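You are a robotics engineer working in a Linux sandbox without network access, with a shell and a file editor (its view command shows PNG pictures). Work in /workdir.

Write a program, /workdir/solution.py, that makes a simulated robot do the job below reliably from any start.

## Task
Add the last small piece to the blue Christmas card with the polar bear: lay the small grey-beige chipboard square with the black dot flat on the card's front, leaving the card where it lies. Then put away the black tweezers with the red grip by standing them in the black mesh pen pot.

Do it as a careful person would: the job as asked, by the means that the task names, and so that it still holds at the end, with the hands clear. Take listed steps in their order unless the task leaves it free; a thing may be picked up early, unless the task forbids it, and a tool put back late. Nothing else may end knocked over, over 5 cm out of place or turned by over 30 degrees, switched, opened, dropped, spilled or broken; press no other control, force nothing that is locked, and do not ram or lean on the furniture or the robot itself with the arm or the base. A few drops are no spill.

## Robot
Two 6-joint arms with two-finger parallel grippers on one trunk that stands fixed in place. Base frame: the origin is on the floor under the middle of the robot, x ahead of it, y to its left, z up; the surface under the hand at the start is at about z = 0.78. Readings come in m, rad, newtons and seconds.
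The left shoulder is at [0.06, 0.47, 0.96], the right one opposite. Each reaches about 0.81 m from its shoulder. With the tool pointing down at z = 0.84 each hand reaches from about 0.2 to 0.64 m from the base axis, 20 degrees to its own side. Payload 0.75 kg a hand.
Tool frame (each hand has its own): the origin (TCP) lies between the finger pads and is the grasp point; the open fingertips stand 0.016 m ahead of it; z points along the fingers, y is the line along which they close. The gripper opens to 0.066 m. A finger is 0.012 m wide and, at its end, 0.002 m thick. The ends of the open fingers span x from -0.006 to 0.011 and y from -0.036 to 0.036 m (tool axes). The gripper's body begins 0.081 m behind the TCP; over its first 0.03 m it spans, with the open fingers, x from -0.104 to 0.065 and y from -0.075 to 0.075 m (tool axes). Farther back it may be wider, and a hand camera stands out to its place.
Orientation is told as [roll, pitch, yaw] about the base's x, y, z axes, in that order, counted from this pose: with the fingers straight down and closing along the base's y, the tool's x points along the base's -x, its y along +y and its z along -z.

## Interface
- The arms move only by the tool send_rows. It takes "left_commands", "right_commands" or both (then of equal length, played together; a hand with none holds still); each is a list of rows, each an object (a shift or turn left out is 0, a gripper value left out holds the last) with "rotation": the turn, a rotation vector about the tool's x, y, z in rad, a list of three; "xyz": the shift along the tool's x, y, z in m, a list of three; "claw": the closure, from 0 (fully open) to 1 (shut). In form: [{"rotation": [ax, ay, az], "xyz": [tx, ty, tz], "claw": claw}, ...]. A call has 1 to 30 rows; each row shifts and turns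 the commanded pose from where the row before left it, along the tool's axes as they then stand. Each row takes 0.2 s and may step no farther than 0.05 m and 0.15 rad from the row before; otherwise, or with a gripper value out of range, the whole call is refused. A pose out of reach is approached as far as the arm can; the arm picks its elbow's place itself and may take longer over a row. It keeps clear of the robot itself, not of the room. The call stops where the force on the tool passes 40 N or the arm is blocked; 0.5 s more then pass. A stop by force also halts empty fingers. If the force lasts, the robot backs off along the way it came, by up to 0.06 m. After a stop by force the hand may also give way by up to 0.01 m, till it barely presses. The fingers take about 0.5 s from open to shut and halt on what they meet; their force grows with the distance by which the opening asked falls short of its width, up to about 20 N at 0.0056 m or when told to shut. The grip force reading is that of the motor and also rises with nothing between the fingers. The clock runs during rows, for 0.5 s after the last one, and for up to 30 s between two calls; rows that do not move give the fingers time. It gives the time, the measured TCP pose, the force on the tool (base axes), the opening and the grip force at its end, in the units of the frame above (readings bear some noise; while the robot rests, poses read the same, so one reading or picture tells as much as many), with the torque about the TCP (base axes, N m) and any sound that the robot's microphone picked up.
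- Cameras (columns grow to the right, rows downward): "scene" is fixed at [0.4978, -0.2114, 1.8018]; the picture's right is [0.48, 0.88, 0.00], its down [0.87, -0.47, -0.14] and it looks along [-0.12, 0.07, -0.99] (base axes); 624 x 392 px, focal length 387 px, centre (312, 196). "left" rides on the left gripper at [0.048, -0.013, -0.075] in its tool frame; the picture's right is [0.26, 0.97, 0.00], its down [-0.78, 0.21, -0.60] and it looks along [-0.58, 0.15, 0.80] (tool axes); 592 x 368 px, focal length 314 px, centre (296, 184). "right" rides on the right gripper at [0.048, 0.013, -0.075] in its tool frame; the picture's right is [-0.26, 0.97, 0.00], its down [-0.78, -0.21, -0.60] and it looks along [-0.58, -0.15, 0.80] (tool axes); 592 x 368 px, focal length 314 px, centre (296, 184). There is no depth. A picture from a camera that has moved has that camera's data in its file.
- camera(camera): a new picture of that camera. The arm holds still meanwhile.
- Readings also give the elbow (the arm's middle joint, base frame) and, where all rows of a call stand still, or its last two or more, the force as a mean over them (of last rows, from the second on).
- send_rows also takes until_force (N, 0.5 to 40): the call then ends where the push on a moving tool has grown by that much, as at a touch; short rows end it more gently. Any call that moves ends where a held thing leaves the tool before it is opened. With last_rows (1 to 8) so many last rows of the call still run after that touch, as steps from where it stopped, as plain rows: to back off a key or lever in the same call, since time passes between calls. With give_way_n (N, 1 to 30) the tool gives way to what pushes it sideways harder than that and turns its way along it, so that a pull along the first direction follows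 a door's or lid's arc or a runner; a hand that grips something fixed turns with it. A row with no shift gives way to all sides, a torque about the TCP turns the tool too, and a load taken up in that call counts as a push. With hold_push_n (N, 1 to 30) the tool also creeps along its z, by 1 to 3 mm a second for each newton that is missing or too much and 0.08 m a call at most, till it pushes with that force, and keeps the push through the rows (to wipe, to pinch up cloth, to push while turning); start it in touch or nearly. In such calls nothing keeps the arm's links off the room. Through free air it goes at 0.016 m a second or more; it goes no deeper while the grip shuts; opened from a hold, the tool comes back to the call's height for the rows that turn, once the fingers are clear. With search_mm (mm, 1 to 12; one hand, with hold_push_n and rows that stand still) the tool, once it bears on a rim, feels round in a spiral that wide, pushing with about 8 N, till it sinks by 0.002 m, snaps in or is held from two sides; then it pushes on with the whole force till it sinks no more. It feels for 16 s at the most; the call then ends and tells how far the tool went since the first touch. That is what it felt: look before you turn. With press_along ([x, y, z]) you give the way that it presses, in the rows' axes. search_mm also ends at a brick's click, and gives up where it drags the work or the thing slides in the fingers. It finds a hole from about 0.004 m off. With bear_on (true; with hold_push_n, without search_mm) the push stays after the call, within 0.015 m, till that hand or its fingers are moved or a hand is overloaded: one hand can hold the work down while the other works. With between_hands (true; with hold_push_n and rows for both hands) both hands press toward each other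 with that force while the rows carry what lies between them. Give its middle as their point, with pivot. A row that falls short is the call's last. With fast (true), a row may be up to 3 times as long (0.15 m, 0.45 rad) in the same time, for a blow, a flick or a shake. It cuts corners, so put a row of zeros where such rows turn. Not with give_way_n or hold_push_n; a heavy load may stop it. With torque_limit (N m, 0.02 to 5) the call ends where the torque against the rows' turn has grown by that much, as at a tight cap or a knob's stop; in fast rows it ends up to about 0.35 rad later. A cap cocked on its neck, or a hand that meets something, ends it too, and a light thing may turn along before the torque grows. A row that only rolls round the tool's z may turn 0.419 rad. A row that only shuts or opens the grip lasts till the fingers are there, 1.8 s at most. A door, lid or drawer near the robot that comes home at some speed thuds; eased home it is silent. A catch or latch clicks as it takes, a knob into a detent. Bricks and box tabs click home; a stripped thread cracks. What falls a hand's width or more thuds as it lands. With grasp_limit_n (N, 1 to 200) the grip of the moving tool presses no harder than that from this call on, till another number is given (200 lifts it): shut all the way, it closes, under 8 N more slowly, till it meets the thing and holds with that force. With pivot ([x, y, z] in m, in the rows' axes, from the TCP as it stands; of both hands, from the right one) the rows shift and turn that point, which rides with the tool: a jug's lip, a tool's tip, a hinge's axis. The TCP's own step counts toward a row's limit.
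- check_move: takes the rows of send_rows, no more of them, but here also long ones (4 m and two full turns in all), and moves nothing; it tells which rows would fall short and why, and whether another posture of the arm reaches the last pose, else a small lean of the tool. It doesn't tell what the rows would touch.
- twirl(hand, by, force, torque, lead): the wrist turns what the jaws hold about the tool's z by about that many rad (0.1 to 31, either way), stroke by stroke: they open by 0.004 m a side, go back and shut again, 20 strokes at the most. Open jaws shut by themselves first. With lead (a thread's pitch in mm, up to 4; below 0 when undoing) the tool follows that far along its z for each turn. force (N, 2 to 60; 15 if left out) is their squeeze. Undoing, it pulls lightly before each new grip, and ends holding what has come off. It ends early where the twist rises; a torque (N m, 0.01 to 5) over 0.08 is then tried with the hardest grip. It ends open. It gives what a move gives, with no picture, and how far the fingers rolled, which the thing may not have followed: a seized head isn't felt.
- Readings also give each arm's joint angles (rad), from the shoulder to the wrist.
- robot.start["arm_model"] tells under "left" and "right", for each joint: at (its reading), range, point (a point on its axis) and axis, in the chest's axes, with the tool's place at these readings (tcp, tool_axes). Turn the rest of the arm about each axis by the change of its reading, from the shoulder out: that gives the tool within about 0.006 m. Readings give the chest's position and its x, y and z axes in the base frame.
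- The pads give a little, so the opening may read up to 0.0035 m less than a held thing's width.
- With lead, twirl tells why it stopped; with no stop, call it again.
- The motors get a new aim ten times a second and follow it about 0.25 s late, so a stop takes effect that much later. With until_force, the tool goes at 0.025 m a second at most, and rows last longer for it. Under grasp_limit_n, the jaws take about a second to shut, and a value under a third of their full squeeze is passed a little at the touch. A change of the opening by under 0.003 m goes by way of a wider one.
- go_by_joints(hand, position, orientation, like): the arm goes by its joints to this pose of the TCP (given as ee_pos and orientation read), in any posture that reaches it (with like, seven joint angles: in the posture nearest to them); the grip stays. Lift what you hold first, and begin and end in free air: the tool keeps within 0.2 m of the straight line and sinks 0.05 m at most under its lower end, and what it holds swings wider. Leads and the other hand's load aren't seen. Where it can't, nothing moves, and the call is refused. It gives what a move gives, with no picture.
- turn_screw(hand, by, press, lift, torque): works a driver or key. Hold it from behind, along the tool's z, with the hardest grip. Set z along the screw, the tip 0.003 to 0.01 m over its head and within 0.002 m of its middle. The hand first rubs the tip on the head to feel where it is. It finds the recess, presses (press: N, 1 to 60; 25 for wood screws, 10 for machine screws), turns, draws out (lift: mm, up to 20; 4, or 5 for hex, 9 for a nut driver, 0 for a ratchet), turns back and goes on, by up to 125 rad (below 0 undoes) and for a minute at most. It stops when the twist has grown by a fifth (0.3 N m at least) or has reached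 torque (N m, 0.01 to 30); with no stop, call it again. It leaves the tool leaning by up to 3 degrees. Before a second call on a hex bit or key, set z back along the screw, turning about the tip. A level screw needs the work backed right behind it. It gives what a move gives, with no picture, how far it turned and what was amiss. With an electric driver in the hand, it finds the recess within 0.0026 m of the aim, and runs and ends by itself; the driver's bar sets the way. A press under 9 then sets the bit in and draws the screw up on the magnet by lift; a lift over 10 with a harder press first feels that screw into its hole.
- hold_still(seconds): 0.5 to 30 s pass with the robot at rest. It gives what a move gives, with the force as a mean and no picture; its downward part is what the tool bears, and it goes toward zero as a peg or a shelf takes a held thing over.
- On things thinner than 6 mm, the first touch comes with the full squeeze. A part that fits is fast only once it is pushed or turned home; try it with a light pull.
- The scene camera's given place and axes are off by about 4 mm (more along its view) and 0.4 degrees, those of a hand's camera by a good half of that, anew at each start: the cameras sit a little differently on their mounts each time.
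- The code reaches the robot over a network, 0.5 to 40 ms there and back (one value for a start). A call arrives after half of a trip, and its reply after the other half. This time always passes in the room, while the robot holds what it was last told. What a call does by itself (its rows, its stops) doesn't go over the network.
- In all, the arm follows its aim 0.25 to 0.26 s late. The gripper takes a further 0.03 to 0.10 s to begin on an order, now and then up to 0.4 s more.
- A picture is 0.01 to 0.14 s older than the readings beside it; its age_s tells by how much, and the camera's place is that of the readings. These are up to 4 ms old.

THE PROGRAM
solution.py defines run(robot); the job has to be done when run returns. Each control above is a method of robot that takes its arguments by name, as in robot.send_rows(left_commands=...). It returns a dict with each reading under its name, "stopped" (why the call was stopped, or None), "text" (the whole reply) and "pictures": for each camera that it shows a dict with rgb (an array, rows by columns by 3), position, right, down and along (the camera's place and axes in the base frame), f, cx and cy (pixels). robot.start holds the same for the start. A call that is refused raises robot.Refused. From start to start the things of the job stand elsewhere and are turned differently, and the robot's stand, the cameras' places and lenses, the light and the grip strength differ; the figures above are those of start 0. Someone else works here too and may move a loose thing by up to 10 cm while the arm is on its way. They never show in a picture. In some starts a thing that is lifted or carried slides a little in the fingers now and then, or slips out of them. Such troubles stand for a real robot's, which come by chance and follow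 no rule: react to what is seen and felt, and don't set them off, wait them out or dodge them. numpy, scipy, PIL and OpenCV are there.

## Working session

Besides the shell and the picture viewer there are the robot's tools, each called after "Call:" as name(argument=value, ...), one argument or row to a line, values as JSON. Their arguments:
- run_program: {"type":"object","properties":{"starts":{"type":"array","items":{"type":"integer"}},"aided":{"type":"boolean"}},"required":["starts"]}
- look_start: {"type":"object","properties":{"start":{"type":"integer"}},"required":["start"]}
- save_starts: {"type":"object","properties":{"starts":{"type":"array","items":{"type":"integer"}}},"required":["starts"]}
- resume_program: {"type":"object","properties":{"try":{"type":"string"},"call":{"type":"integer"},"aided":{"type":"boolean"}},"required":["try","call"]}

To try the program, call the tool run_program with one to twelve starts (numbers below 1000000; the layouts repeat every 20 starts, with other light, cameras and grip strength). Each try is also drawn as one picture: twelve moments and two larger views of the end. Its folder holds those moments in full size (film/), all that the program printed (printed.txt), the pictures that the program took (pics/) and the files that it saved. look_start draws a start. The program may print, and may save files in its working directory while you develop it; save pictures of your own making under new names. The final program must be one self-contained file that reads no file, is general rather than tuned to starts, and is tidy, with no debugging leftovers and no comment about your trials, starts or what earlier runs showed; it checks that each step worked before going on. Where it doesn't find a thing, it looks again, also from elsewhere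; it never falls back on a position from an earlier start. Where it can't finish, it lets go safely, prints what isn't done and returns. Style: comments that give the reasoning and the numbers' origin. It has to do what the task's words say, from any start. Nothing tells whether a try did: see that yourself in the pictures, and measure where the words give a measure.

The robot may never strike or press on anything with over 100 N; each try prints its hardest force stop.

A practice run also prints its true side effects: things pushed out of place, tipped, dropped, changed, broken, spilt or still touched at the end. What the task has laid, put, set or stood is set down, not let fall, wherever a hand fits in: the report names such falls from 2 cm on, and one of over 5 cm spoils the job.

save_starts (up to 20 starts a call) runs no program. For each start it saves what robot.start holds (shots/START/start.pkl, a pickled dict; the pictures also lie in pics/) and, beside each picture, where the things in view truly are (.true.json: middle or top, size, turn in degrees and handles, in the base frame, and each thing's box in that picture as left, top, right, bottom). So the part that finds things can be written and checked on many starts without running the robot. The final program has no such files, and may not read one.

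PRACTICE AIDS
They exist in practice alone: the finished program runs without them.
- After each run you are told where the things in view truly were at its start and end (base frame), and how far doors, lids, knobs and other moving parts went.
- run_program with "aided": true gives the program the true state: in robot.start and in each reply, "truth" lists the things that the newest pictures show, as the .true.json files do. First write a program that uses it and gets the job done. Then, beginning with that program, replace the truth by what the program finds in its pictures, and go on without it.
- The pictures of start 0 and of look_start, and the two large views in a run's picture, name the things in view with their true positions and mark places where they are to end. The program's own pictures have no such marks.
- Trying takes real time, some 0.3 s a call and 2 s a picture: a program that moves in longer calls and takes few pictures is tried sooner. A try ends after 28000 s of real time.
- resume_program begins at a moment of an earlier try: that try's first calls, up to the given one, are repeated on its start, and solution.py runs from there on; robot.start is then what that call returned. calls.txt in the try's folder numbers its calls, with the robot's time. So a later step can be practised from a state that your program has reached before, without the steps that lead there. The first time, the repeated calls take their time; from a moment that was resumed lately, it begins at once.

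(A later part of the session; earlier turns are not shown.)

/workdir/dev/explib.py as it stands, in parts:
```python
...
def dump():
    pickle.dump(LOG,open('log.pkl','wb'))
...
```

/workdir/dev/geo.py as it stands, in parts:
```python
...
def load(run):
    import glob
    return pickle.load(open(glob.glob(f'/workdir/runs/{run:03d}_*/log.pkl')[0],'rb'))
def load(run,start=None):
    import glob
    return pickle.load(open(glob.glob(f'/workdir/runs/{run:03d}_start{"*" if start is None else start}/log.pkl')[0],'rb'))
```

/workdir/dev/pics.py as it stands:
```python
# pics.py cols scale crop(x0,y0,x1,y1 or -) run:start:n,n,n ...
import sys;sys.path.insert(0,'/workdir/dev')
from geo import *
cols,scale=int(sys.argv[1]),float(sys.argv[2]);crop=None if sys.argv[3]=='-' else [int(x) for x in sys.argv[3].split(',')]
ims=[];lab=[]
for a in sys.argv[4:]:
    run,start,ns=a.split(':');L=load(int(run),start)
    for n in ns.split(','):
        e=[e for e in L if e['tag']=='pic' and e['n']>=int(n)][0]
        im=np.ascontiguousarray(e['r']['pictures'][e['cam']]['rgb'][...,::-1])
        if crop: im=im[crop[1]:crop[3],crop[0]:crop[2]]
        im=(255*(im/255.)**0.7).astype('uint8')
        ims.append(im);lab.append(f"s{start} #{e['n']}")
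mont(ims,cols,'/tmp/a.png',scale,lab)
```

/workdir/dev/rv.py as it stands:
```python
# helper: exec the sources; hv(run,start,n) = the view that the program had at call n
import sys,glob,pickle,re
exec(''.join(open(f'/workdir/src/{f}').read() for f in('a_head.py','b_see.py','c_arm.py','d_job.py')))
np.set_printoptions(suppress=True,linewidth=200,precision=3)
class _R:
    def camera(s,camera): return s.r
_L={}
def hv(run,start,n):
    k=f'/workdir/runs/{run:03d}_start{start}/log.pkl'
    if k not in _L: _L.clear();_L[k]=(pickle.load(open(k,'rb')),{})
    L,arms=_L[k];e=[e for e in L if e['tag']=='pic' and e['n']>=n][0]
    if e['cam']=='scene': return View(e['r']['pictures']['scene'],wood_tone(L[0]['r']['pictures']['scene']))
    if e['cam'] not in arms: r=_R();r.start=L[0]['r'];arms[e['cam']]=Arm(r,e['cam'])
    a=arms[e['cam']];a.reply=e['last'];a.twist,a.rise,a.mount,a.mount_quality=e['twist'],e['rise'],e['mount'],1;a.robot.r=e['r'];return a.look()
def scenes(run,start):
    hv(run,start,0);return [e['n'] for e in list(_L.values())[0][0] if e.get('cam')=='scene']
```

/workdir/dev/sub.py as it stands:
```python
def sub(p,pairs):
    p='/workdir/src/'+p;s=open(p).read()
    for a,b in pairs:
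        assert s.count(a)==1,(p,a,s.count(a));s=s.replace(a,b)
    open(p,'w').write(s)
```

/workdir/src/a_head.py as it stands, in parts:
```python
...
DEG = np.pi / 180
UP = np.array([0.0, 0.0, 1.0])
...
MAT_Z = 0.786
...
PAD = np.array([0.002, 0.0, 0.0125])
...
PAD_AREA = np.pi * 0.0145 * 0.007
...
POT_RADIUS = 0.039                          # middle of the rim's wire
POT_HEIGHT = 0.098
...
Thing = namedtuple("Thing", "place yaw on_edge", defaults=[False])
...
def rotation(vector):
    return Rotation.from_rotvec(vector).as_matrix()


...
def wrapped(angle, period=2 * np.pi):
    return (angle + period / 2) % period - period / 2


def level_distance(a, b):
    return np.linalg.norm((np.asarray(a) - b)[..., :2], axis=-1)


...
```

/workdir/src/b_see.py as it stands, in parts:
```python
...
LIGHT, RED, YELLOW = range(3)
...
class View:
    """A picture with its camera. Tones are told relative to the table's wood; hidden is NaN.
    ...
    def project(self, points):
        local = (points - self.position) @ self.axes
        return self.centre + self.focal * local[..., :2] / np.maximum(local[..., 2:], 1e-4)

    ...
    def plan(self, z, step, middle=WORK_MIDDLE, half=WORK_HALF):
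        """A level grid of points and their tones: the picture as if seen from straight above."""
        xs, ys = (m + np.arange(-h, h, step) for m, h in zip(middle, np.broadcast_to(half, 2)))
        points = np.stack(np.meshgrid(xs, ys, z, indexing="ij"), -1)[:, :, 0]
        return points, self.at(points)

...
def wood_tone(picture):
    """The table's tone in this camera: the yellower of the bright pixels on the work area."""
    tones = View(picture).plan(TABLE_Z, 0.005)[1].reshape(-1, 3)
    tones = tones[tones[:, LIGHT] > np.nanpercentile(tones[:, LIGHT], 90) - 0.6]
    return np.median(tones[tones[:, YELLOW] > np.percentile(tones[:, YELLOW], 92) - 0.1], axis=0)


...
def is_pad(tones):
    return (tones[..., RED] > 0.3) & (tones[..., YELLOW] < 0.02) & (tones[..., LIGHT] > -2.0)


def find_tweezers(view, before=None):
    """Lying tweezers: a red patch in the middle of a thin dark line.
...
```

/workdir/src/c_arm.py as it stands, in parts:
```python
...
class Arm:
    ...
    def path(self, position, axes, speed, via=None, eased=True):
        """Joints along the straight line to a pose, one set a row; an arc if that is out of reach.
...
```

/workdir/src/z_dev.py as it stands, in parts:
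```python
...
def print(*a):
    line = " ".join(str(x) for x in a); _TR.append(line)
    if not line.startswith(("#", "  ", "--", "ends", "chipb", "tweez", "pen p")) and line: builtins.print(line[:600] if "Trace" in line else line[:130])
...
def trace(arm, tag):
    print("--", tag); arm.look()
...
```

View /tmp/a.png

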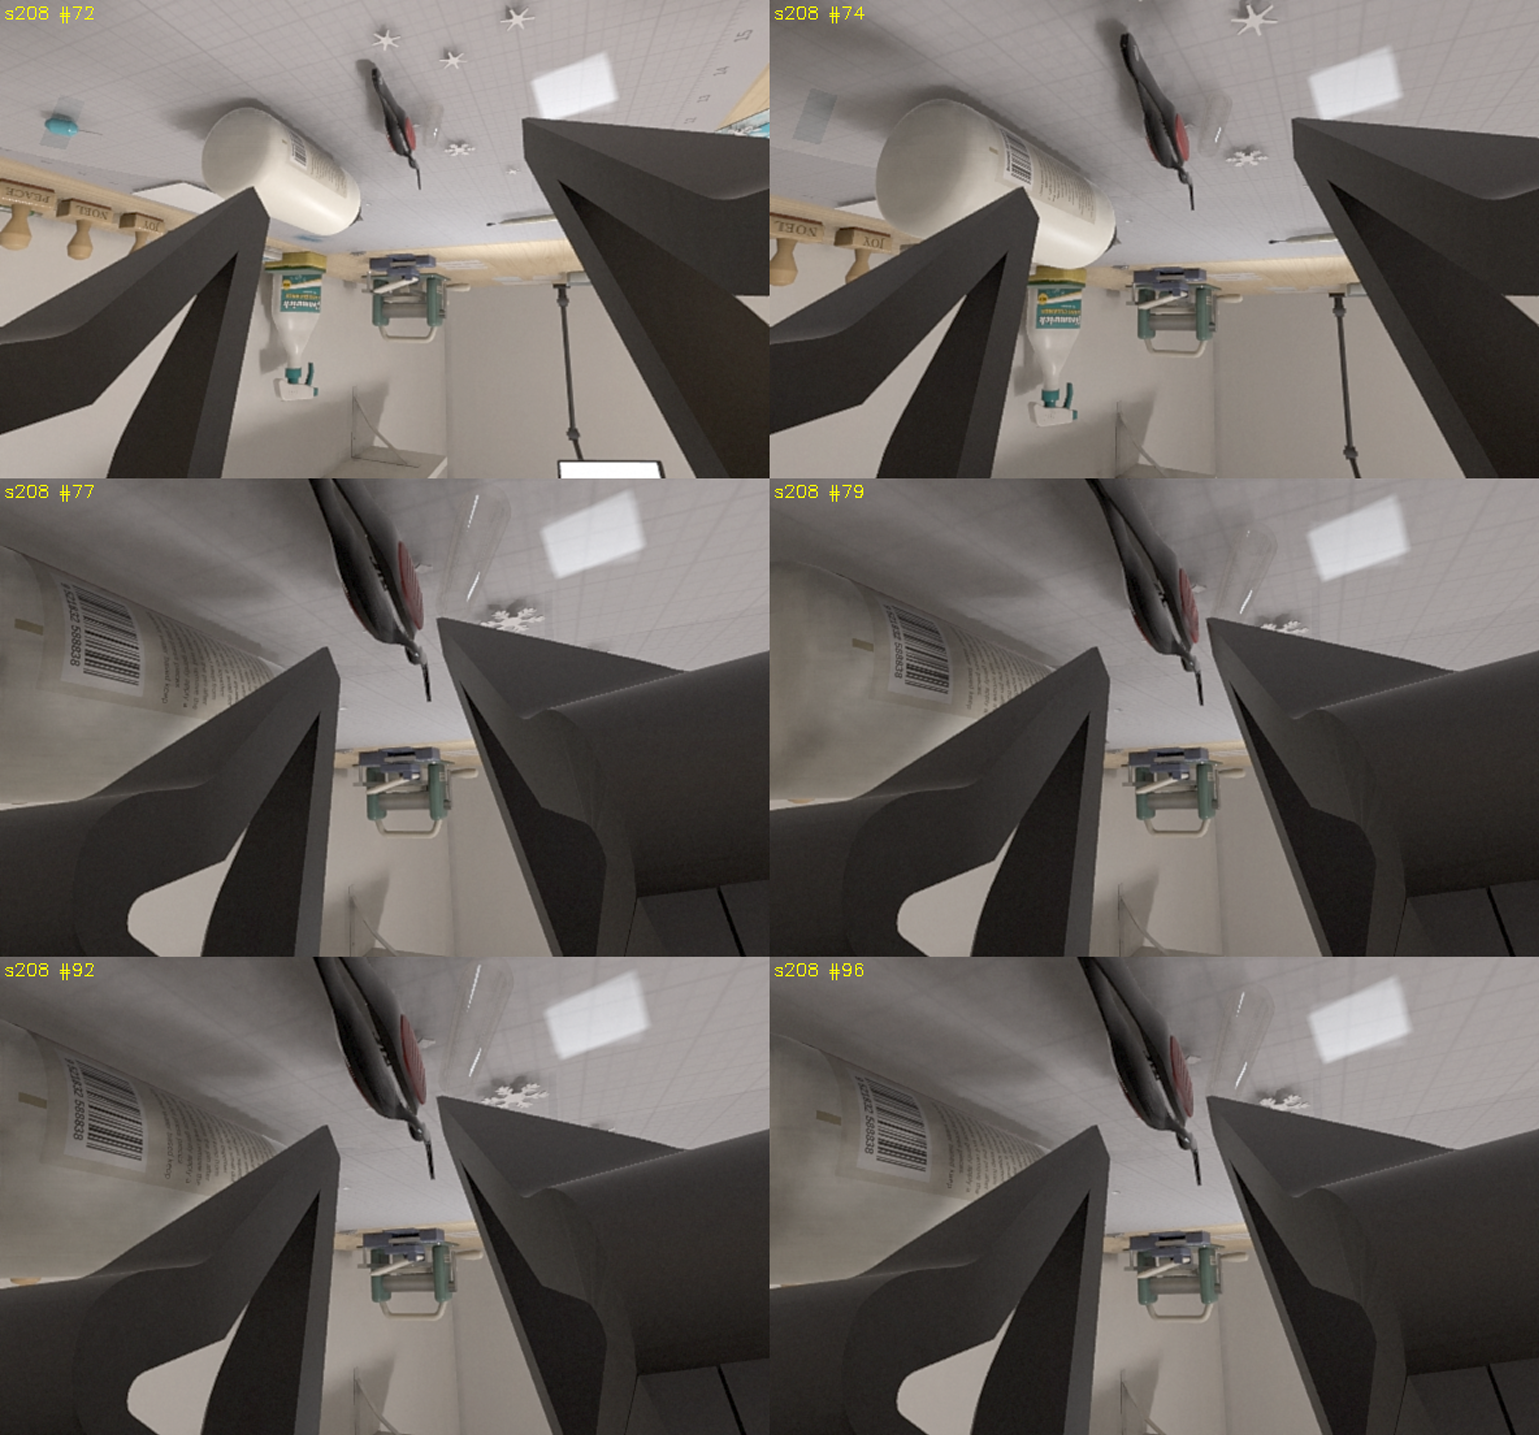

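```bash
cd /workdir && cat > /tmp/t.py <<'EOF'
exec(open('/workdir/dev/rv.py').read())
for n,box in ((38,None),(40,None),(46,None),(49,None),(72,None),(74,None),(77,None),(79,None),(96,None)):
    v=hv(67,208,n)
    t=v.tones[:150,250:400]
    s=cv2.GaussianBlur(t,(5,5),0)
    m=(s[...,RED]>0.12)&(s[...,YELLOW]<0.02)
    print(n,m.sum(),np.percentile(t[m],[10,50,90],axis=0).T.round(2).tolist(), is_pad(t).sum())
L=list(_L.values())[0][0]
print(wood_tone(L[0]['r']['pictures']['right']))
R=pickle.load(open('/tmp/inpot.pkl','rb'))
c=np.array([is_pad(r['tones'])[r['near']].sum() for r in R]);ins=np.array([r['inside'] for r in R])
print(np.sort(c[ins])); o=np.argsort(-c*~ins)[:15]
for i in o: print(R[i]['d'],R[i]['n'],c[i],R[i]['tw'])
EOF
python /tmp/t.py
```

```text
38 340 [[-1.26, -0.8, -0.6], [0.22, 0.75, 0.87], [-0.25, -0.21, -0.17]] 293
40 509 [[-1.27, -0.72, -0.58], [0.26, 0.75, 0.86], [-0.25, -0.21, -0.17]] 452
46 1403 [[-1.63, -1.13, -0.78], [0.34, 0.61, 0.78], [-0.23, -0.19, -0.13]] 1251
49 898 [[-1.6, -1.1, -0.83], [0.31, 0.5, 0.65], [-0.22, -0.18, -0.13]] 767
72 175 [[-1.42, -0.39, -0.21], [0.16, 0.36, 0.53], [-0.27, -0.24, -0.2]] 115
74 300 [[-1.33, -0.5, -0.31], [0.16, 0.38, 0.55], [-0.27, -0.25, -0.21]] 211
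77 556 [[-1.82, -0.87, -0.65], [0.12, 0.21, 0.54], [-0.27, -0.25, -0.18]] 143
79 471 [[-1.76, -0.76, -0.48], [0.13, 0.21, 0.46], [-0.27, -0.25, -0.17]] 96
96 485 [[-1.66, -0.8, -0.6], [0.11, 0.19, 0.44], [-0.27, -0.25, -0.21]] 93
[4.714 0.18  0.266]
[  0   0   2   3   3   3   4   4   5   6   6   6   8   8   9  11  13  17  22  22  27  29  30  31  32  34  35  35  35  35  35  38  40  40  40  41  45  50  54  56  58  59  61  62  69  69  70  70  71
  72  72  74  75  75  76  78  78  78  79  80  80  83  85  86  87  87  87  88  89  89  90  91  91  92  94  94  95  95  97  98  98  99  99 100 100 102 103 108 110 113 114 115 116 116 116 117 117 117
 117 122 124 130 133 133 134 135 138 139 140 140 142 143 143 143 143 143 145 146 146 147 148 150 151 152 157 158 161 161 161 162 162 162 163 163 168 168 168 168 168 169 170 171 172 172 173 174 179
 180 181 181 181 181 181 183 183 188 189 193 193 196 196 197 198 198 199 200 201 204 205 205 208 209 210 221 227 232 242 249 253 259 262 266 269 272 273 299 302 348 352 472 472 474]
067_start209 94 18 [ 0.688 -0.189  0.791]
067_start209 32 13 [ 0.688 -0.189  0.791]
067_start209 92 12 [ 0.688 -0.189  0.791]
067_start209 3 8 [ 0.688 -0.189  0.791]
067_start209 60 8 [ 0.688 -0.189  0.791]
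046_start159 3 7 [ 0.688 -0.189  0.791]
064_start194 3 7 [ 0.688 -0.189  0.791]
046_start159 35 7 [ 0.688 -0.189  0.791]
023_start105 70 6 [ 0.669 -0.201  0.795]
022_start105 7 5 [ 0.654 -0.213  0.795]
064_start194 29 3 [ 0.688 -0.189  0.791]
024_start105 97 3 [ 0.566 -0.245  0.79 ]
022_start105 43 3 [ 0.654 -0.213  0.795]
024_start105 96 3 [ 0.566 -0.245  0.79 ]
024_start105 98 2 [ 0.566 -0.245  0.79 ]
```

```bash
cd /workdir && ls dev; cat > /tmp/t.py <<'EOF'
exec(open('/workdir/dev/rv.py').read())
ims=[]
for n in (46,74,77,79,96):
    v=hv(67,208,n)
    t=v.tones[:190,220:400]
    s=cv2.GaussianBlur(t,(5,5),0)
    a=np.nan_to_num((t[...,RED]+0.1)*255).clip(0,255)
    b=np.nan_to_num((t[...,RED]+0.1)*np.exp(t[...,LIGHT])*255/0.3).clip(0,255)
    ims.append(np.vstack([a,b,is_pad(t)*255]))
    pts,tones=v.plan(MAT_Z+PAD[2],0.001);print(n,is_pad(tones).sum()*1e-6/PAD_AREA)
cv2.imwrite('/tmp/a.png',cv2.resize(np.hstack(ims).astype('uint8'),None,fx=1.7,fy=1.7))
EOF
python /tmp/t.py
```

```text
bare.py
canon.py
colstat.py
endst.py
endstate.py
explib.py
fing.py
fing2.py
fr.py
fr2.py
geo.py
inpot.py
jumps.py
kin.py
lagfit.py
mont.py
moved.py
pics.py
plane.py
potfit.py
pull.py
reach.py
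rep.py
rimstat.py
rv.py
sqcal.py
sqslips.py
sub.py
t1.py
t2.py
t2.sh
t3.py
t4.py
t5.py
t6.py
t7.py
t8.py
tarm.py
tbias.py
tcard.py
tcorr.py
tdot.py
tdraw.py
tedge.py
teleports.py
tfoot.py
tfuzz.py
thover.py
tlean.py
tlev2.py
tlev3.py
tn2.py
tnear.py
tpad.py
tplan.py
tpot2.py
tpot3.py
tpotreach.py
tr.sh
treach.py
tri.py
tscene.py
tsee.py
tsize.py
tsq2.py
tsq3.py
twall.py
twall2.py
twall3.py
twslips.py
twviews.py
tyaw.py
46 0.9659058615232269
74 0.36378272706718934
77 0.06272115983917056
79 0.08467356578288027
96 0.053312985863294984
```

View /tmp/a.png

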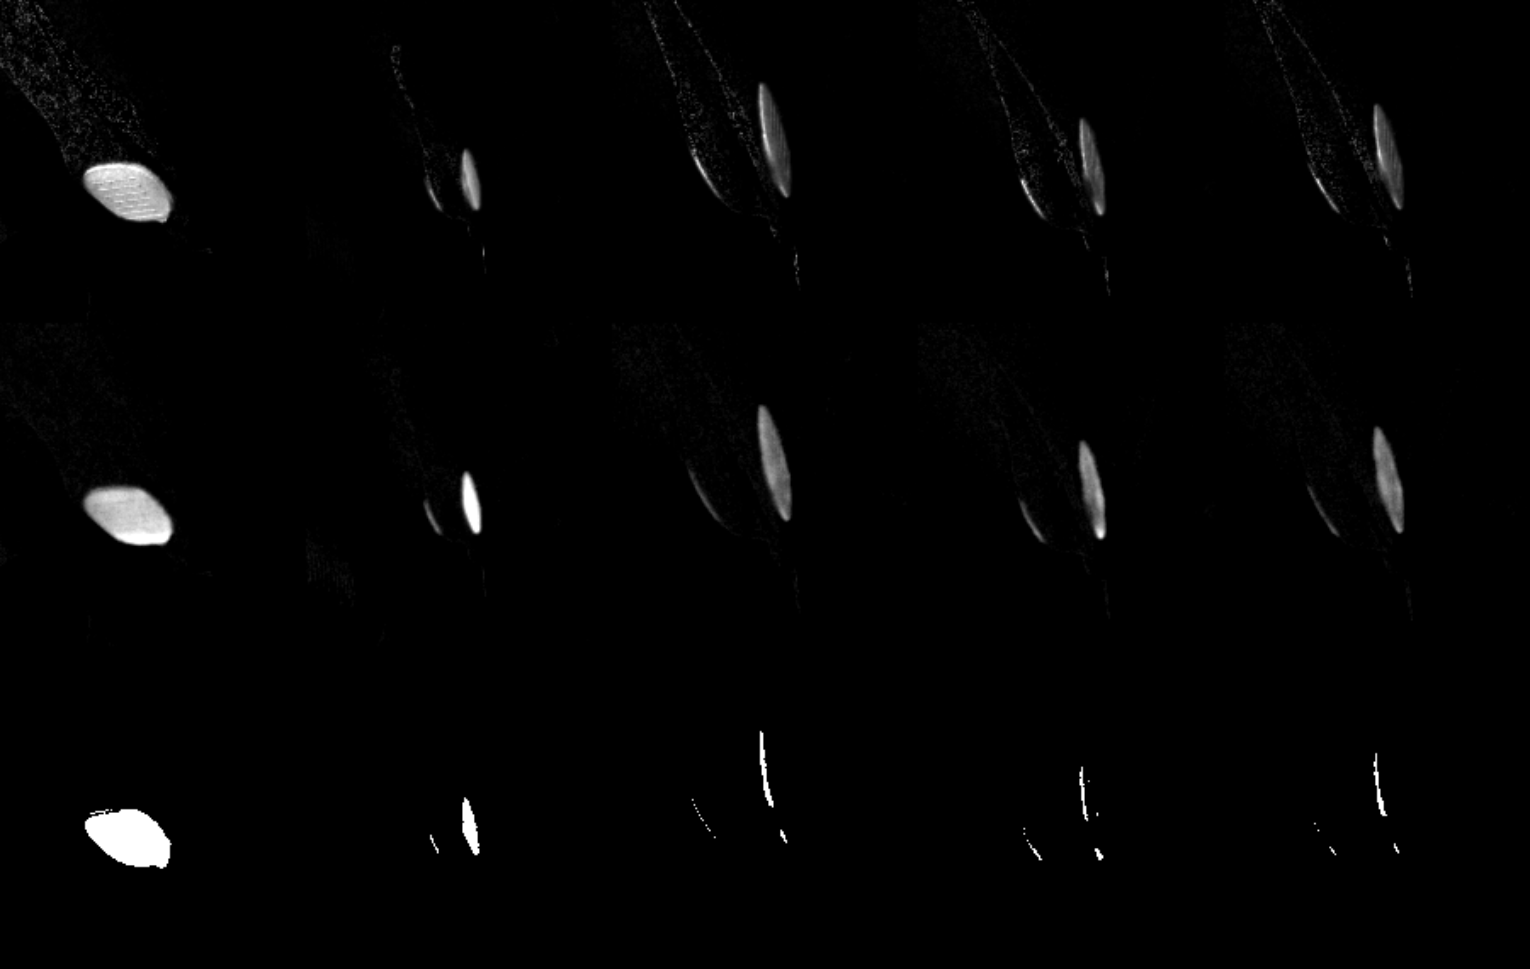

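```bash
cd /workdir && cat dev/tedge.py dev/twviews.py; cat > /tmp/t.py <<'EOF'
exec(open('/workdir/dev/rv.py').read())
R=pickle.load(open('/tmp/inpot.pkl','rb'));ins=np.array([r['inside'] for r in R])
def mk(r0,d0,e0):
    def f(t):
        l,r,y=np.moveaxis(t,-1,0)
        return (r>r0)&(r-y>d0)&(y<0.02)&((r+0.1)*np.exp(l)>e0)
    return f
for a in [(0.1,0.3,0.06),(0.1,0.3,0.08),(0.1,0.3,0.1),(0.15,0.35,0.08),(0.15,0.35,0.1),(0.12,0.35,0.1),(0.15,0.35,0.12),(0.3,0.3,0.08),(0.3,0.3,0.1),(0.3,0.3,0.12)]:
    f=mk(*a);c=np.array([f(r['tones'])[r['near']].sum() for r in R])
    print(a,np.sort(c[ins])[:22],np.sort(c[~ins])[-12:])
EOF
python /tmp/t.py
```

```text
exec(open('/workdir/dev/rv.py').read())
for a in sys.argv[1:]:
    run,start=map(int,a.split(':'));hv(run,start,0);L=list(_L.values())[0][0]
    tr=open(f'/workdir/runs/{run:03d}_start{start}/trace.txt').read().split('\n');T={};cur=None
    for e in L:
        for t in e['r'].get('truth',[]):
            if t['name']=='tweezers': cur=t
        T[e.get('n')]=cur
    def old(l):
        m=re.match(r'\s+find_tweezers \[(.*)\] y(.*)',l); return m and Thing(np.array(m[1].split(),float)/1e3,float(m[2])*DEG)
    for i,l in enumerate(tr[:-1]):
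        if ' look ' in l and 'find_tweezers' in tr[i+1]:
            k=int(re.match(r'#(\d+)',l)[1]);t=T[k]
            if not t or not 60<t['tilt']<120: continue
            yaw=t['yaw']*DEG+np.pi;b=Thing(np.r_[t['centre'][:2],MAT_Z],yaw,True);v=hv(run,start,k);n=find_tweezers(v,b);o=old(tr[i+1])
            f=lambda x:'none' if x is None else '%5.1f %5.1f %4.0f'%(*((x.place-b.place)@rotation(UP*yaw)*1e3)[:2],wrapped(x.yaw-yaw)/DEG)
            print(a,k,'camz %.0f'%((v.position[2]-MAT_Z)*1e3),'old',f(o),'| new',f(n))
# collects the hand views in which the tweezers were sought (aided runs), with true tilt, into /tmp/tw.pkl
import sys,glob,pickle,re
exec(''.join(open(f'/workdir/src/{f}').read() for f in('a_head.py','b_see.py','c_arm.py')))
class R:
    def camera(s,camera): return s.r
out=[]
for d in sorted(sum((glob.glob(f'/workdir/runs/{r}_*') for r in sys.argv[1:]),[])):
    L=pickle.load(open(d+'/log.pkl','rb'));tr=open(d+'/trace.txt').read().split('\n')
    r=R();r.start=L[0]['r'];arms={};tilt={};cur=None;before=None
    for e in L:
        for t in e['r'].get('truth',[]):
            if t['name']=='tweezers': cur=t
        tilt[e.get('n')]=cur
    for i,l in enumerate(tr):
        m=re.match(r'\s+find_tweezers \[(.*)\] y(.*)',l)
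        if m: before=(np.array(m[1].split(),float)/1e3,float(m[2])*DEG)
        if ' look ' in l and 'find_tweezers' in tr[i+1]:
            k=int(re.match(r'#(\d+)',l)[1]);e=[e for e in L if e.get('n')==k][0]
            if tilt[k] is None: continue
            a=arms.get(e['cam']) or arms.setdefault(e['cam'],Arm(r,e['cam']))
            a.reply=e['last'];a.twist,a.rise,a.mount,a.mount_quality=e['twist'],e['rise'],e['mount'],1;r.r=e['r'];v=a.look()
            v.tones=v.tones.astype('float16')
            out.append(dict(name=d.split('/')[-1].replace('_start',':')+f':{k}',v=v.__dict__,before=before,truth=tilt[k],open=a.opening))
pickle.dump(out,open('/tmp/tw.pkl','wb'));print(len(out))
(0.1, 0.3, 0.06) [ 0  0 15 17 18 20 20 21 22 28 33 36 46 47 51 53 54 62 63 75 76 79] [10 11 11 11 15 17 17 20 23 26 29 38]
(0.1, 0.3, 0.08) [ 0  0 10 10 11 15 16 17 17 19 31 33 40 42 44 51 51 52 54 57 60 71] [ 1  2  2  4  4  4  6  6  6  7 11 12]
(0.1, 0.3, 0.1) [ 0  0  0  3  3  8 11 12 14 16 17 19 20 24 24 25 29 30 31 37 39 42] [0 0 0 0 0 0 1 1 2 2 3 4]
(0.15, 0.35, 0.08) [ 0  0  3  4  5  7  7  8 11 13 14 16 24 25 32 32 33 34 34 34 40 47] [1 1 2 2 3 4 5 5 5 6 7 9]
(0.15, 0.35, 0.1) [ 0  0  0  1  2  3  6  7  9 11 11 12 12 13 17 19 20 20 26 26 27 28] [0 0 0 0 0 0 0 0 1 2 3 3]
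(0.12, 0.35, 0.1) [ 0  0  0  1  2  3  6  7  9 11 11 12 14 17 18 19 20 20 26 26 27 28] [0 0 0 0 0 0 0 0 1 2 3 3]
(0.15, 0.35, 0.12) [ 0  0  0  0  0  0  0  0  0  0  1  3  3  3  6  6  6  7  7 10 14 14] [0 0 0 0 0 0 0 0 0 0 0 1]
(0.3, 0.3, 0.08) [ 0  0  2  2  3  3  3  4  4  4  5  6  7 10 12 13 15 16 21 22 26 28] [1 1 2 2 3 3 4 4 4 5 8 9]
(0.3, 0.3, 0.1) [ 0  0  0  0  1  1  2  3  3  4  4  4  5  5  9 10 11 11 14 19 22 23] [0 0 0 0 0 0 0 1 1 1 2 3]
(0.3, 0.3, 0.12) [0 0 0 0 0 0 0 0 0 0 1 1 2 2 2 3 4 5 6 6 7 7] [0 0 0 0 0 0 0 0 0 0 0 1]
```

```bash
cd /workdir && df -h /tmp | tail -1; free -g | head -2; cat > dev/cachetw.py <<'EOF'
# caches every view in which the tweezers were sought or the pot was checked, one pickle a run, in /tmp/twc
exec(open('/workdir/dev/rv.py').read())
import os
from multiprocessing import Pool
os.makedirs('/tmp/twc',exist_ok=True)
def one(d):
    name=d.split('/')[-1];run,start=map(int,name.split('_start'))
    if os.path.exists(f'/tmp/twc/{name}.pkl'): return
    try: hv(run,start,0);tr=open(d+'/trace.txt').read().split('\n')
    except Exception: return
    L=list(_L.values())[0][0];T={};cur={}
    for e in L:
        for t in e['r'].get('truth',[]):
            if t['name'] in('tweezers','pen pot'): cur={**cur,t['name']:t}
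        T[e.get('n')]=cur
    if not cur: return
    out=[];before=None
    def pack(v): return {**v.__dict__,'tones':v.tones.astype('float16')}
    for n in scenes(run,start): out.append(dict(kind='scene',n=n,v=pack(hv(run,start,n)),T=T[n]))
    P=lambda l:(lambda m:m and (np.array(m[1].split(),float)/1e3,float(m[2])*DEG))(re.match(r'\s+find_\w+ \[(.*)\] y(.*)',l))
    pot=None
    for i,l in enumerate(tr[:-2]):
        if 'find_tweezers' in l: before=P(l) or before
        if 'find_rim' in l: pot=P(l) or pot
        if ' look ' in l:
            k=int(re.match(r'#(\d+)',l)[1])
            try:
                if 'find_tweezers' in tr[i+1]: out.append(dict(kind='hand',n=k,v=pack(hv(run,start,k)),T=T[k],before=before))
                if 'shows_in_pot' in tr[i+2] and 'find_rim' in tr[i+1]: out.append(dict(kind='pot',n=k,v=pack(hv(run,start,k)),T=T[k],pot=P(tr[i+1]) or pot))
            except Exception as e: pass
    pickle.dump(out,open(f'/tmp/twc/{name}.pkl','wb'))
if __name__=='__main__':
    with Pool(2) as p: p.map(one,sorted(glob.glob('/workdir/runs/0[2-9][0-9]_start*')),1)
EOF
time python dev/cachetw.py; du -sh /tmp/twc
```

```text
/dev/vda        252G   11G   71G  13% /
               total        used        free      shared  buff/cache   available
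Mem:               3           0           2           0           1           3
2.4G	/tmp/twc
real	0m25.326s
user	0m38.186s
sys	0m8.670s
```

```bash
cd /workdir && cat > dev/evaltw.py <<'EOF'
# evaltw.py tag [r0 d0 e0] : runs the tweezers finder over the cache
exec(open('/workdir/dev/rv.py').read())
from multiprocessing import Pool
cv2.setNumThreads(1)
if len(sys.argv)>2:
    r0,d0,e0=map(float,sys.argv[2:5])
    def is_pad(t):
        l,r,y=np.moveaxis(t,-1,0)
        return (r>r0)&(r-y>d0)&(y<0.02)&((r+0.1)*np.exp(l)>e0)
def unpack(d):
    v=View.__new__(View);v.__dict__.update(d);v.tones=v.tones.astype('float32');return v
def one(f):
    out=[]
    for e in pickle.load(open(f,'rb')):
        v=unpack(e['v']);t=e['T'].get('tweezers');p=e['T'].get('pen pot')
        if not t or not p: continue
        o=dict(name=f[9:-4].replace('_start',':')+f":{e['n']}",kind=e['kind'],t=t,p=p,cam=v.position)
        if e['kind']=='scene':
            r=find_tweezers(v);o['found']=r and tuple(r)
        elif e['kind']=='hand':
            if e['before'] is None: continue
            r=find_tweezers(v,Thing(*e['before'],60<t['tilt']<120));o['found']=r and tuple(r)
        else:
            pts,tones=v.plan(e['pot'][0][2]+POT_HEIGHT/2,0.001,e['pot'][0],POT_RADIUS);o['count']=is_pad(tones)[level_distance(pts,e['pot'][0])<0.03].sum()
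        out.append(o)
    return out
if __name__=='__main__':
    with Pool(2) as p: R=sum(p.map(one,sorted(glob.glob('/tmp/twc/*.pkl')),1),[])
    pickle.dump(R,open(f'/tmp/ev_{sys.argv[1]}.pkl','wb'));print(len(R))
EOF
export OMP_NUM_THREADS=1; time python dev/evaltw.py old; time python dev/evaltw.py n1 0.1 0.3 0.08
```

```text
1838
1838
real	1m13.380s
user	2m2.385s
sys	0m19.734s

real	1m8.353s
user	1m55.603s
sys	0m17.859s
```

```bash
cd /workdir && cat > dev/cmptw.py <<'EOF'
exec(open('/workdir/dev/rv.py').read())
def err(o):
    t=o['t'];f=o['found']
    if not f: return None
    yaw=t['yaw']*DEG+np.pi
    return np.r_[((f[0]-t['centre'])@rotation(UP*yaw))[:2]*1e3,wrapped(f[1]-yaw)/DEG]
for tag in sys.argv[1:]:
    R=pickle.load(open(f'/tmp/ev_{tag}.pkl','rb'));print('=====',tag)
    for o in R:
        t=o['t'];o['state']='pot' if t['centre'][2]>0.815 and level_distance(t['centre'],np.array(o['p']['centre']))<0.04 else 'air' if t['centre'][2]>0.805 else 'edge' if 60<t['tilt']<120 else 'flat'
    for kind in('scene','hand'):
        for st in('flat','edge'):
            S=[o for o in R if o['kind']==kind and o['state']==st];E=[err(o) for o in S]
            G=np.array([e for e in E if e is not None and np.hypot(*e[:2])<45]);ya=wrapped(G[:,2],180)
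            print(kind,st,len(S),'none',[o['name'] for o,e in zip(S,E) if e is None][:14],'far',[o['name'] for o,e in zip(S,E) if e is not None and np.hypot(*e[:2])>=45][:14])
            print('    mean',G[:,:2].mean(0),'sd',G[:,:2].std(0),'yaw sd %.1f'%ya.std(),'>10:',(abs(ya)>10).sum(),'flips',(abs(G[:,2])>90).sum(),'edge flag',sum(bool(o['found'] and o['found'][2]) for o in S))
    S=[o for o in R if o['kind']=='scene' and o['state']=='pot']
    print('in pot',len(S),'found at',sorted((int(level_distance(o['found'][0],np.array(o['p']['centre']))*1e3),o['name']) for o in S if o['found'])[-8:], sum(bool(o['found']) for o in S))
    print('hand pot',sorted(int(o['count']) for o in R if o['kind']=='pot' and o['state']=='pot')[:25],[(int(o['count']),o['name']) for o in R if o['kind']=='pot' and o['state']!='pot'])
EOF
python dev/cmptw.py old n1
```

```text
===== old
scene flat 449 none [] far ['052:174:1', '053:174:1', '054:174:1', '055:174:1', '056:174:1', '057:174:1', '058:174:1', '059:174:1']
    mean [-4.798  0.018] sd [5.826 5.982] yaw sd 1.8 >10: 0 flips 0 edge flag 0
scene edge 36 none [] far []
    mean [-1.235  0.841] sd [5.785 4.541] yaw sd 1.4 >10: 0 flips 0 edge flag 36
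hand flat 898 none ['048:174:44', '049:170:58', '051:170:25', '051:170:48', '051:170:67', '052:174:22', '052:174:55', '052:174:81', '064:204:42', '065:201:13'] far []
    mean [-6.167  1.233] sd [9.056 8.563] yaw sd 4.3 >10: 10 flips 8 edge flag 0
hand edge 147 none ['031:141:180', '031:141:192', '031:141:194', '043:156:159', '044:156:55', '044:156:72', '052:174:195', '052:174:218', '055:174:71', '067:208:79', '067:208:96', '067:208:113', '067:208:129', '067:208:144'] far []
    mean [ 0.142 -1.547] sd [8.401 3.202] yaw sd 9.7 >10: 35 flips 0 edge flag 132
in pot 192 found at [(45, '046:160:131'), (46, '046:167:68'), (46, '067:217:96'), (46, '067:217:97'), (47, '060:182:66'), (48, '060:182:67'), (53, '029:122:63'), (529, '046:159:72')] 88
hand pot [1, 8, 14, 19, 23, 24, 27, 31, 33, 35, 38, 39, 43, 43, 48, 49, 52, 52, 57, 63, 66, 73, 74, 74, 75] []
===== n1
scene flat 449 none [] far ['052:174:1', '053:174:1', '054:174:1', '055:174:1', '056:174:1', '057:174:1', '058:174:1', '059:174:1']
    mean [-4.761  0.124] sd [5.798 5.957] yaw sd 1.8 >10: 0 flips 0 edge flag 0
scene edge 36 none [] far []
    mean [-1.206  0.959] sd [5.94  4.548] yaw sd 1.4 >10: 0 flips 0 edge flag 36
hand flat 898 none ['048:174:44', '049:170:58', '051:170:25', '051:170:48', '051:170:67', '052:174:55', '052:174:81', '064:201:60', '064:204:42', '065:201:13'] far []
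    mean [-5.898  1.153] sd [9.02  8.547] yaw sd 4.3 >10: 10 flips 8 edge flag 0
hand edge 147 none ['031:141:180', '031:141:192', '031:141:194', '052:174:195', '052:174:218'] far []
    mean [ 0.056 -1.51 ] sd [7.953 3.277] yaw sd 9.5 >10: 36 flips 0 edge flag 142
in pot 192 found at [(46, '067:217:96'), (46, '067:217:97'), (47, '060:182:66'), (47, '060:182:67'), (53, '029:122:63'), (468, '060:188:74'), (469, '060:188:73'), (528, '046:159:72')] 89
hand pot [14, 22, 29, 31, 39, 43, 54, 56, 58, 61, 64, 66, 67, 70, 71, 73, 76, 80, 81, 84, 84, 85, 86, 99, 100] []
```

```bash
cd /workdir && cat > /tmp/t.py <<'EOF'
exec(open('/workdir/dev/rv.py').read())
R=pickle.load(open('/tmp/ev_n1.pkl','rb'));ims=[]
for o in R:
    if o['name'] in('060:188:74','046:159:72','052:174:1'):
        run,start,n=map(int,o['name'].split(':'));v=hv(run,start,n);L=list(_L.values())[0][0]
        e=[e for e in L if e.get('n')==n][0];im=e['r']['pictures']['scene']['rgb'][...,::-1]
        x,y=v.project(o['found'][0]).astype(int);print(o['name'],o['found'],o['t']['centre'],o['t'].get('now'))
        im=np.pad(im,((50,50),(50,50),(0,0)));ims.append(cv2.resize(im[y:y+100,x:x+100],None,fx=4,fy=4))
cv2.imwrite('/tmp/b.png',np.hstack(ims))
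EOF
python /tmp/t.py; python dev/pics.py 3 0.85 - 64:201:60 31:141:180,192 52:174:195 64:204:42 65:201:13
```

```text
046:159:72 (array([ 0.777, -0.64 ,  0.78 ]), np.float64(6.1086523819801535), True) [0.405, -0.242, 0.838] None
052:174:1 (array([ 0.697, -0.099,  0.786]), np.float64(1.4311699866353502), False) [0.688, -0.189, 0.791] None
060:188:74 (array([ 0.785, -0.631,  0.78 ]), np.float64(2.792526803190927), False) [0.422, -0.299, 0.841] None
```

View /tmp/b.png

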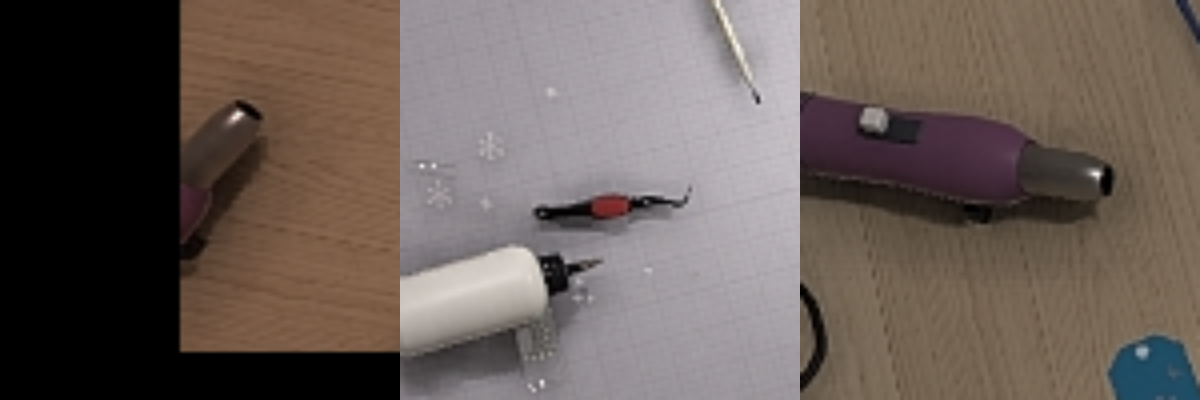

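View /tmp/a.png

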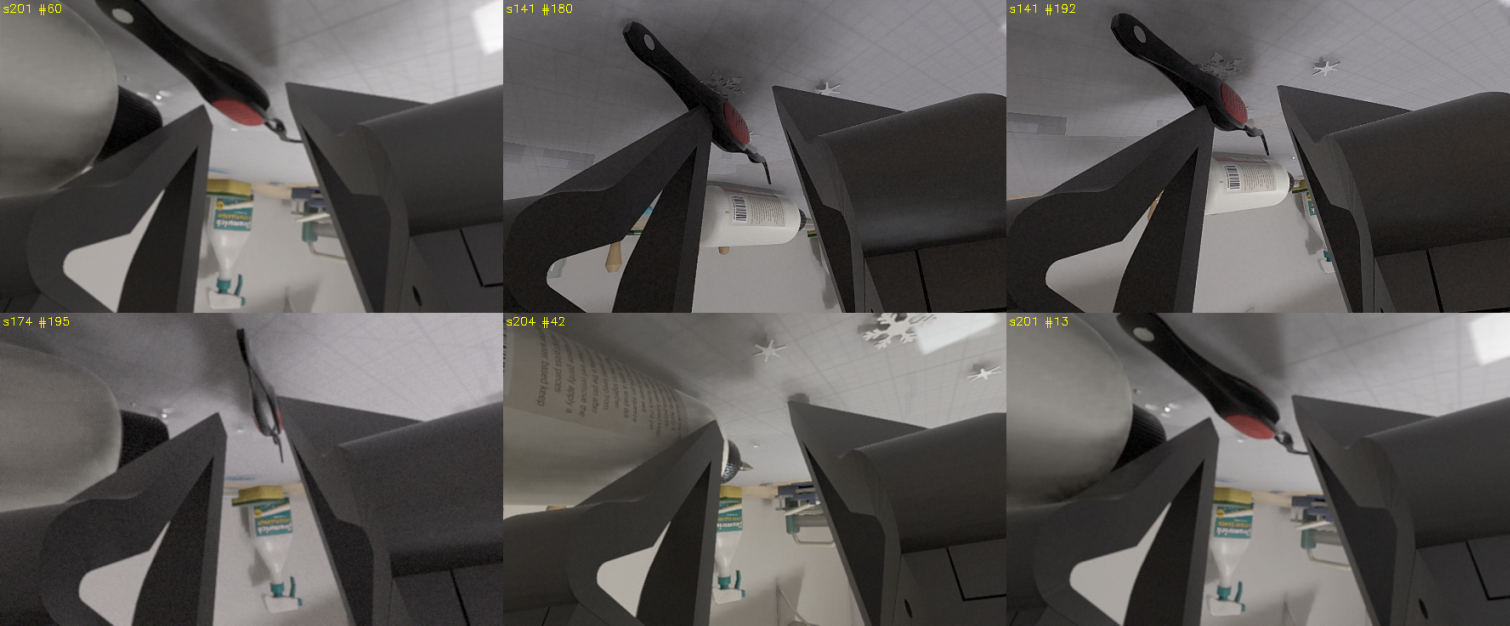

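```bash
cd /workdir && cat > /tmp/e.py <<'EOF'
import sys;sys.path.insert(0,'/workdir/dev')
from sub import sub
sub('b_see.py',[('''    return (tones[..., RED] > 0.3) & (tones[..., YELLOW] < 0.02) & (tones[..., LIGHT] > -2.0)
''','''    """Red, even when paled by a sheen to a quarter, and neither brown nor purple.

    The excess of red counts by its brightness, since in black things the grain alone gives any hue.
    """
    light, red, yellow = np.moveaxis(tones, -1, 0)
    hue = (red > np.maximum(0.1, 0.3 + yellow)) & (np.abs(yellow + 0.2) < 0.2)
    return hue & ((red + 0.1) * np.exp(light) > 0.08)
''')])
EOF
python /tmp/e.py; export OMP_NUM_THREADS=1; python dev/evaltw.py n2; python dev/cmptw.py n2; cat > /tmp/t.py <<'EOF'
exec(open('/workdir/dev/rv.py').read())
R=pickle.load(open('/tmp/inpot.pkl','rb'));ins=np.array([r['inside'] for r in R])
c=np.array([is_pad(r['tones'])[r['near']].sum() for r in R]);print(np.sort(c[ins])[:22],np.sort(c[~ins])[-12:])
def big(r):
    m=np.uint8(is_pad(r['tones'])&r['near']);n,l,s,_=cv2.connectedComponentsWithStats(m);return s[1:,4].max() if n>1 else 0
c=np.array([big(r) for r in R]);print(np.sort(c[ins])[:22],np.sort(c[~ins])[-12:])
for k in (3,5,7):
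    c=np.array([is_pad(cv2.GaussianBlur(r['tones'],(k,k),0))[r['near']].sum() for r in R]);print(k,np.sort(c[ins])[:22],np.sort(c[~ins])[-12:])
EOF
python /tmp/t.py
```

```text
1838
===== n2
scene flat 449 none [] far ['052:174:1', '053:174:1', '054:174:1', '055:174:1', '056:174:1', '057:174:1', '058:174:1', '059:174:1']
    mean [-4.758  0.123] sd [5.804 5.957] yaw sd 1.8 >10: 0 flips 0 edge flag 0
scene edge 36 none [] far []
    mean [-1.263  0.957] sd [5.928 4.553] yaw sd 1.4 >10: 0 flips 0 edge flag 36
hand flat 898 none ['048:174:44', '049:170:58', '051:170:25', '051:170:48', '051:170:67', '052:174:55', '052:174:81', '064:201:60', '064:204:42', '065:201:13'] far []
    mean [-5.896  1.152] sd [9.018 8.546] yaw sd 4.3 >10: 10 flips 8 edge flag 0
hand edge 147 none ['031:141:180', '031:141:192', '031:141:194', '052:174:195', '052:174:218'] far []
    mean [ 0.061 -1.509] sd [7.958 3.276] yaw sd 9.5 >10: 36 flips 0 edge flag 142
in pot 192 found at [(46, '067:217:96'), (46, '067:217:97'), (47, '060:182:66'), (47, '060:182:67'), (52, '029:122:63'), (469, '060:188:73'), (469, '060:188:74'), (528, '046:159:72')] 89
hand pot [13, 22, 27, 30, 36, 43, 52, 56, 58, 61, 64, 66, 66, 69, 70, 73, 73, 75, 76, 80, 80, 83, 84, 94, 97] []
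[ 0  0  7 10 11 15 15 16 17 19 20 28 33 38 41 42 49 51 51 57 60 68] [ 1  2  2  3  4  4  6  6  6  7 10 11]
[ 0  0  4 10 11 13 15 16 17 18 19 21 32 33 38 38 41 41 49 51 57 66] [ 1  2  2  3  4  4  4  4  5  6  6 11]
3 [ 0  0  7 12 14 14 15 16 17 19 19 26 26 38 38 44 47 50 51 57 64 69] [ 1  1  3  3  4  6  6  7  9  9 11 11]
5 [ 0  0  6 10 10 13 16 18 19 20 21 23 27 35 41 43 45 47 53 59 64 69] [ 1  3  3  3  5  5  7  8  8 10 12 13]
7 [ 0  0  5  6  8  9 16 17 18 20 21 21 29 32 43 43 44 48 56 57 62 66] [ 3  3  3  3  4  4  6  8  8 10 10 17]
```

```bash
cd /workdir && cat > /tmp/t.py <<'EOF'
exec(open('/workdir/dev/rv.py').read())
R=pickle.load(open('/tmp/inpot.pkl','rb'));ins=np.array([r['inside'] for r in R])
c=np.array([is_pad(r['tones'])[r['near']].sum() for r in R]);ims=[]
def rgb(t,w):
    l,r,y=np.moveaxis(t+w,-1,0);g=l-(r-y)/3;return np.nan_to_num(np.dstack([np.exp(g-y),np.exp(g),np.exp(g+r)])-4).clip(0,255)
for i in list(np.argsort(-c*~ins)[:6])+list(np.argsort(c+1000*~ins)[:6]):
    r=R[i];m=is_pad(r['tones'])&r['near'];print(r['d'],r['n'],c[i],r['tones'][m].mean(0) if m.any() else '',r['wood'])
    im=(255*(rgb(r['tones'],r['wood'])/255)**.7).astype('uint8');b=im.copy();b[m]=(0,255,0);ims.append(cv2.resize(np.vstack([im,b]),None,fx=2.5,fy=2.5))
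cv2.imwrite('/tmp/b.png',np.vstack([np.hstack(ims[:6]),np.hstack(ims[6:])]))
for run,start,n,p in((60,188,74,(0.785,-0.631)),(46,159,72,(0.777,-0.64))):
    pts,t=hv(run,start,n).plan(MAT_Z+PAD[2],0.001,p,0.03);print(is_pad(t).sum(),np.percentile(t[is_pad(t)],[10,50,90],axis=0).T.round(2).tolist())
EOF
python /tmp/t.py
```

```text
067_start209 32 11 [-1.541  0.353 -0.102] [4.845 0.189 0.247]
067_start209 94 10 [-1.638  0.385 -0.105] [4.845 0.189 0.247]
067_start209 60 7 [-1.593  0.381 -0.115] [4.845 0.189 0.247]
067_start209 92 6 [-1.507  0.329 -0.113] [4.845 0.189 0.247]
046_start159 3 6 [-1.721  0.406 -0.148] [4.796 0.257 0.234]
064_start194 3 6 [-1.666  0.372 -0.114] [4.871 0.161 0.255]
064_start197 86 0  [4.845 0.043 0.178]
064_start197 87 0  [4.845 0.043 0.178]
030_start131 73 7 [-1.674  0.374 -0.066] [4.911 0.144 0.22 ]
060_start183 180 10 [-1.572  0.499 -0.163] [4.836 0.127 0.282]
043_start156 198 11 [-1.244  0.215 -0.124] [4.83  0.139 0.246]
064_start202 77 15 [-1.711  0.557 -0.071] [4.88  0.074 0.173]
477 [[-1.04, -0.92, -0.54], [0.13, 0.24, 0.28], [-0.39, -0.33, -0.22]]
198 [[-1.15, -1.04, -0.9], [0.15, 0.27, 0.32], [-0.38, -0.3, -0.2]]
```

View /tmp/b.png

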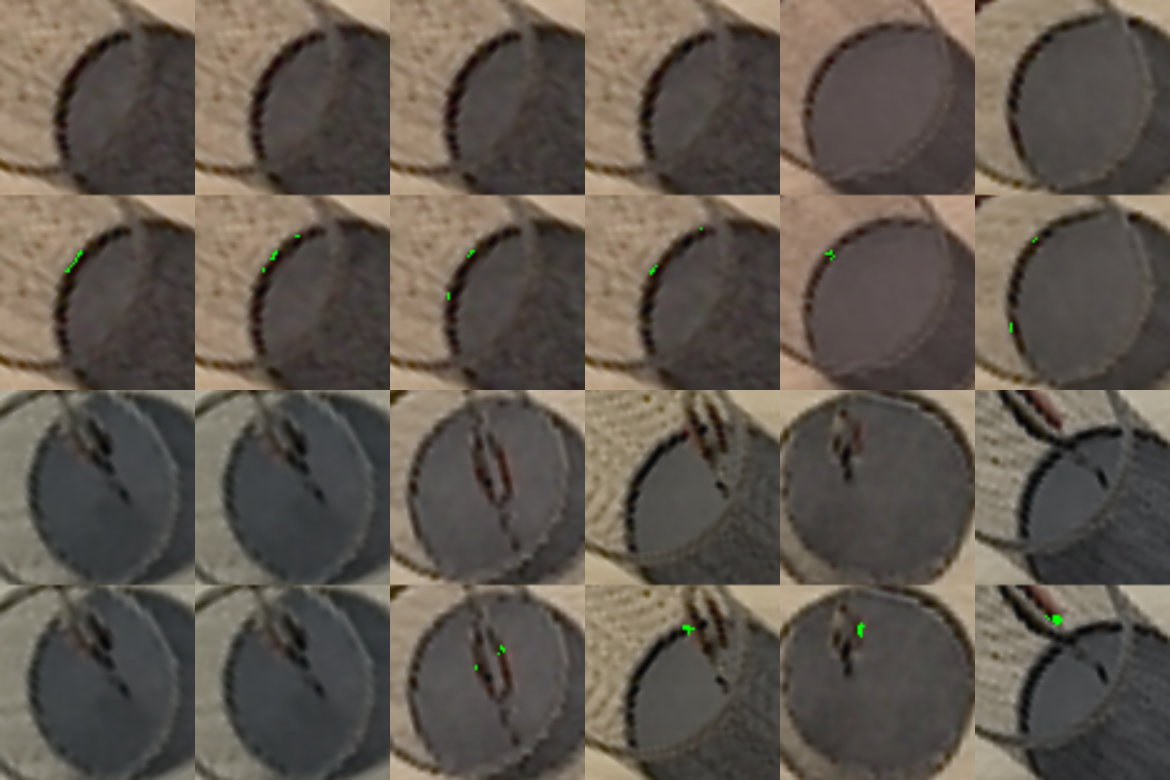

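```bash
cd /workdir && cat > /tmp/t.py <<'EOF'
import re
src=open('/workdir/dev/rv.py').read().replace("'d_job.py')))","'d_job.py')).replace('yaw, on_edge)\\n    return found','yaw, on_edge);globals().update(SC=best,SZ=size)\\n    return found'))")
exec(src)
from multiprocessing import Pool
cv2.setNumThreads(1)
def unpack(d):
    v=View.__new__(View);v.__dict__.update(d);v.tones=v.tones.astype('float32');return v
def one(f):
    out=[]
    for e in pickle.load(open(f,'rb')):
        t=e['T'].get('tweezers');p=e['T'].get('pen pot')
        if e['kind']!='scene' or not t: continue
        r=find_tweezers(unpack(e['v']))
        if r: out.append((round(float(SC),2),round(SZ,2),f[9:-4]+f":{e['n']}",t['centre'][2]>0.815,level_distance(r.place,np.array(p['centre']))>0.07))
    return out
if __name__=='__main__':
    with Pool(2) as p: R=sum(p.map(one,sorted(glob.glob('/tmp/twc/*.pkl')),1),[])
    print('lying',sorted(r[:3] for r in R if not r[3])[:12])
    print('sizes',np.percentile([r[1] for r in R if not r[3] and r[1]>0.6],[0,5,50,95,100]),sorted(r[1] for r in R if not r[3] and r[1]<=0.6))
    print('false',sorted(r[:3] for r in R if r[3] and r[4]))
    print('in pot',sorted(r[0] for r in R if r[3] and not r[4])[::5])
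EOF
OMP_NUM_THREADS=1 python /tmp/t.py
```

```text
lying [(0.4, 0.14, '031_start141:171'), (0.41, 0.44, '054_start174:279'), (0.41, 0.5, '054_start174:98'), (0.42, 0.34, '067_start208:133'), (0.42, 0.35, '067_start208:163'), (0.42, 0.36, '067_start208:83'), (0.43, 0.34, '054_start174:181'), (0.43, 0.36, '067_start208:117'), (0.43, 0.36, '067_start208:69'), (0.43, 0.37, '067_start208:148'), (0.43, 0.38, '052_start174:199'), (0.43, 0.39, '067_start208:100')]
sizes [1.05  1.374 1.53  1.706 1.8  ] [0.14, 0.3, 0.34, 0.34, 0.34, 0.35, 0.36, 0.36, 0.36, 0.37, 0.38, 0.39, 0.42, 0.43, 0.44, 0.44, 0.45, 0.45, 0.46, 0.47, 0.48, 0.49, 0.5, 0.5, 0.5, 0.51, 0.51, 0.51, 0.51, 0.52, 0.52, 0.52, 0.54, 0.54, 0.55, 0.58]
false [(0.36, 0.61, '060_start188:73'), (0.36, 0.64, '060_start188:74'), (0.37, 0.25, '046_start159:72')]
in pot [0.35, 0.36, 0.37, 0.39, 0.4, 0.41, 0.42, 0.44, 0.45, 0.46, 0.47, 0.48, 0.49, 0.52, 0.53, 0.54, 0.56, 0.59]
```

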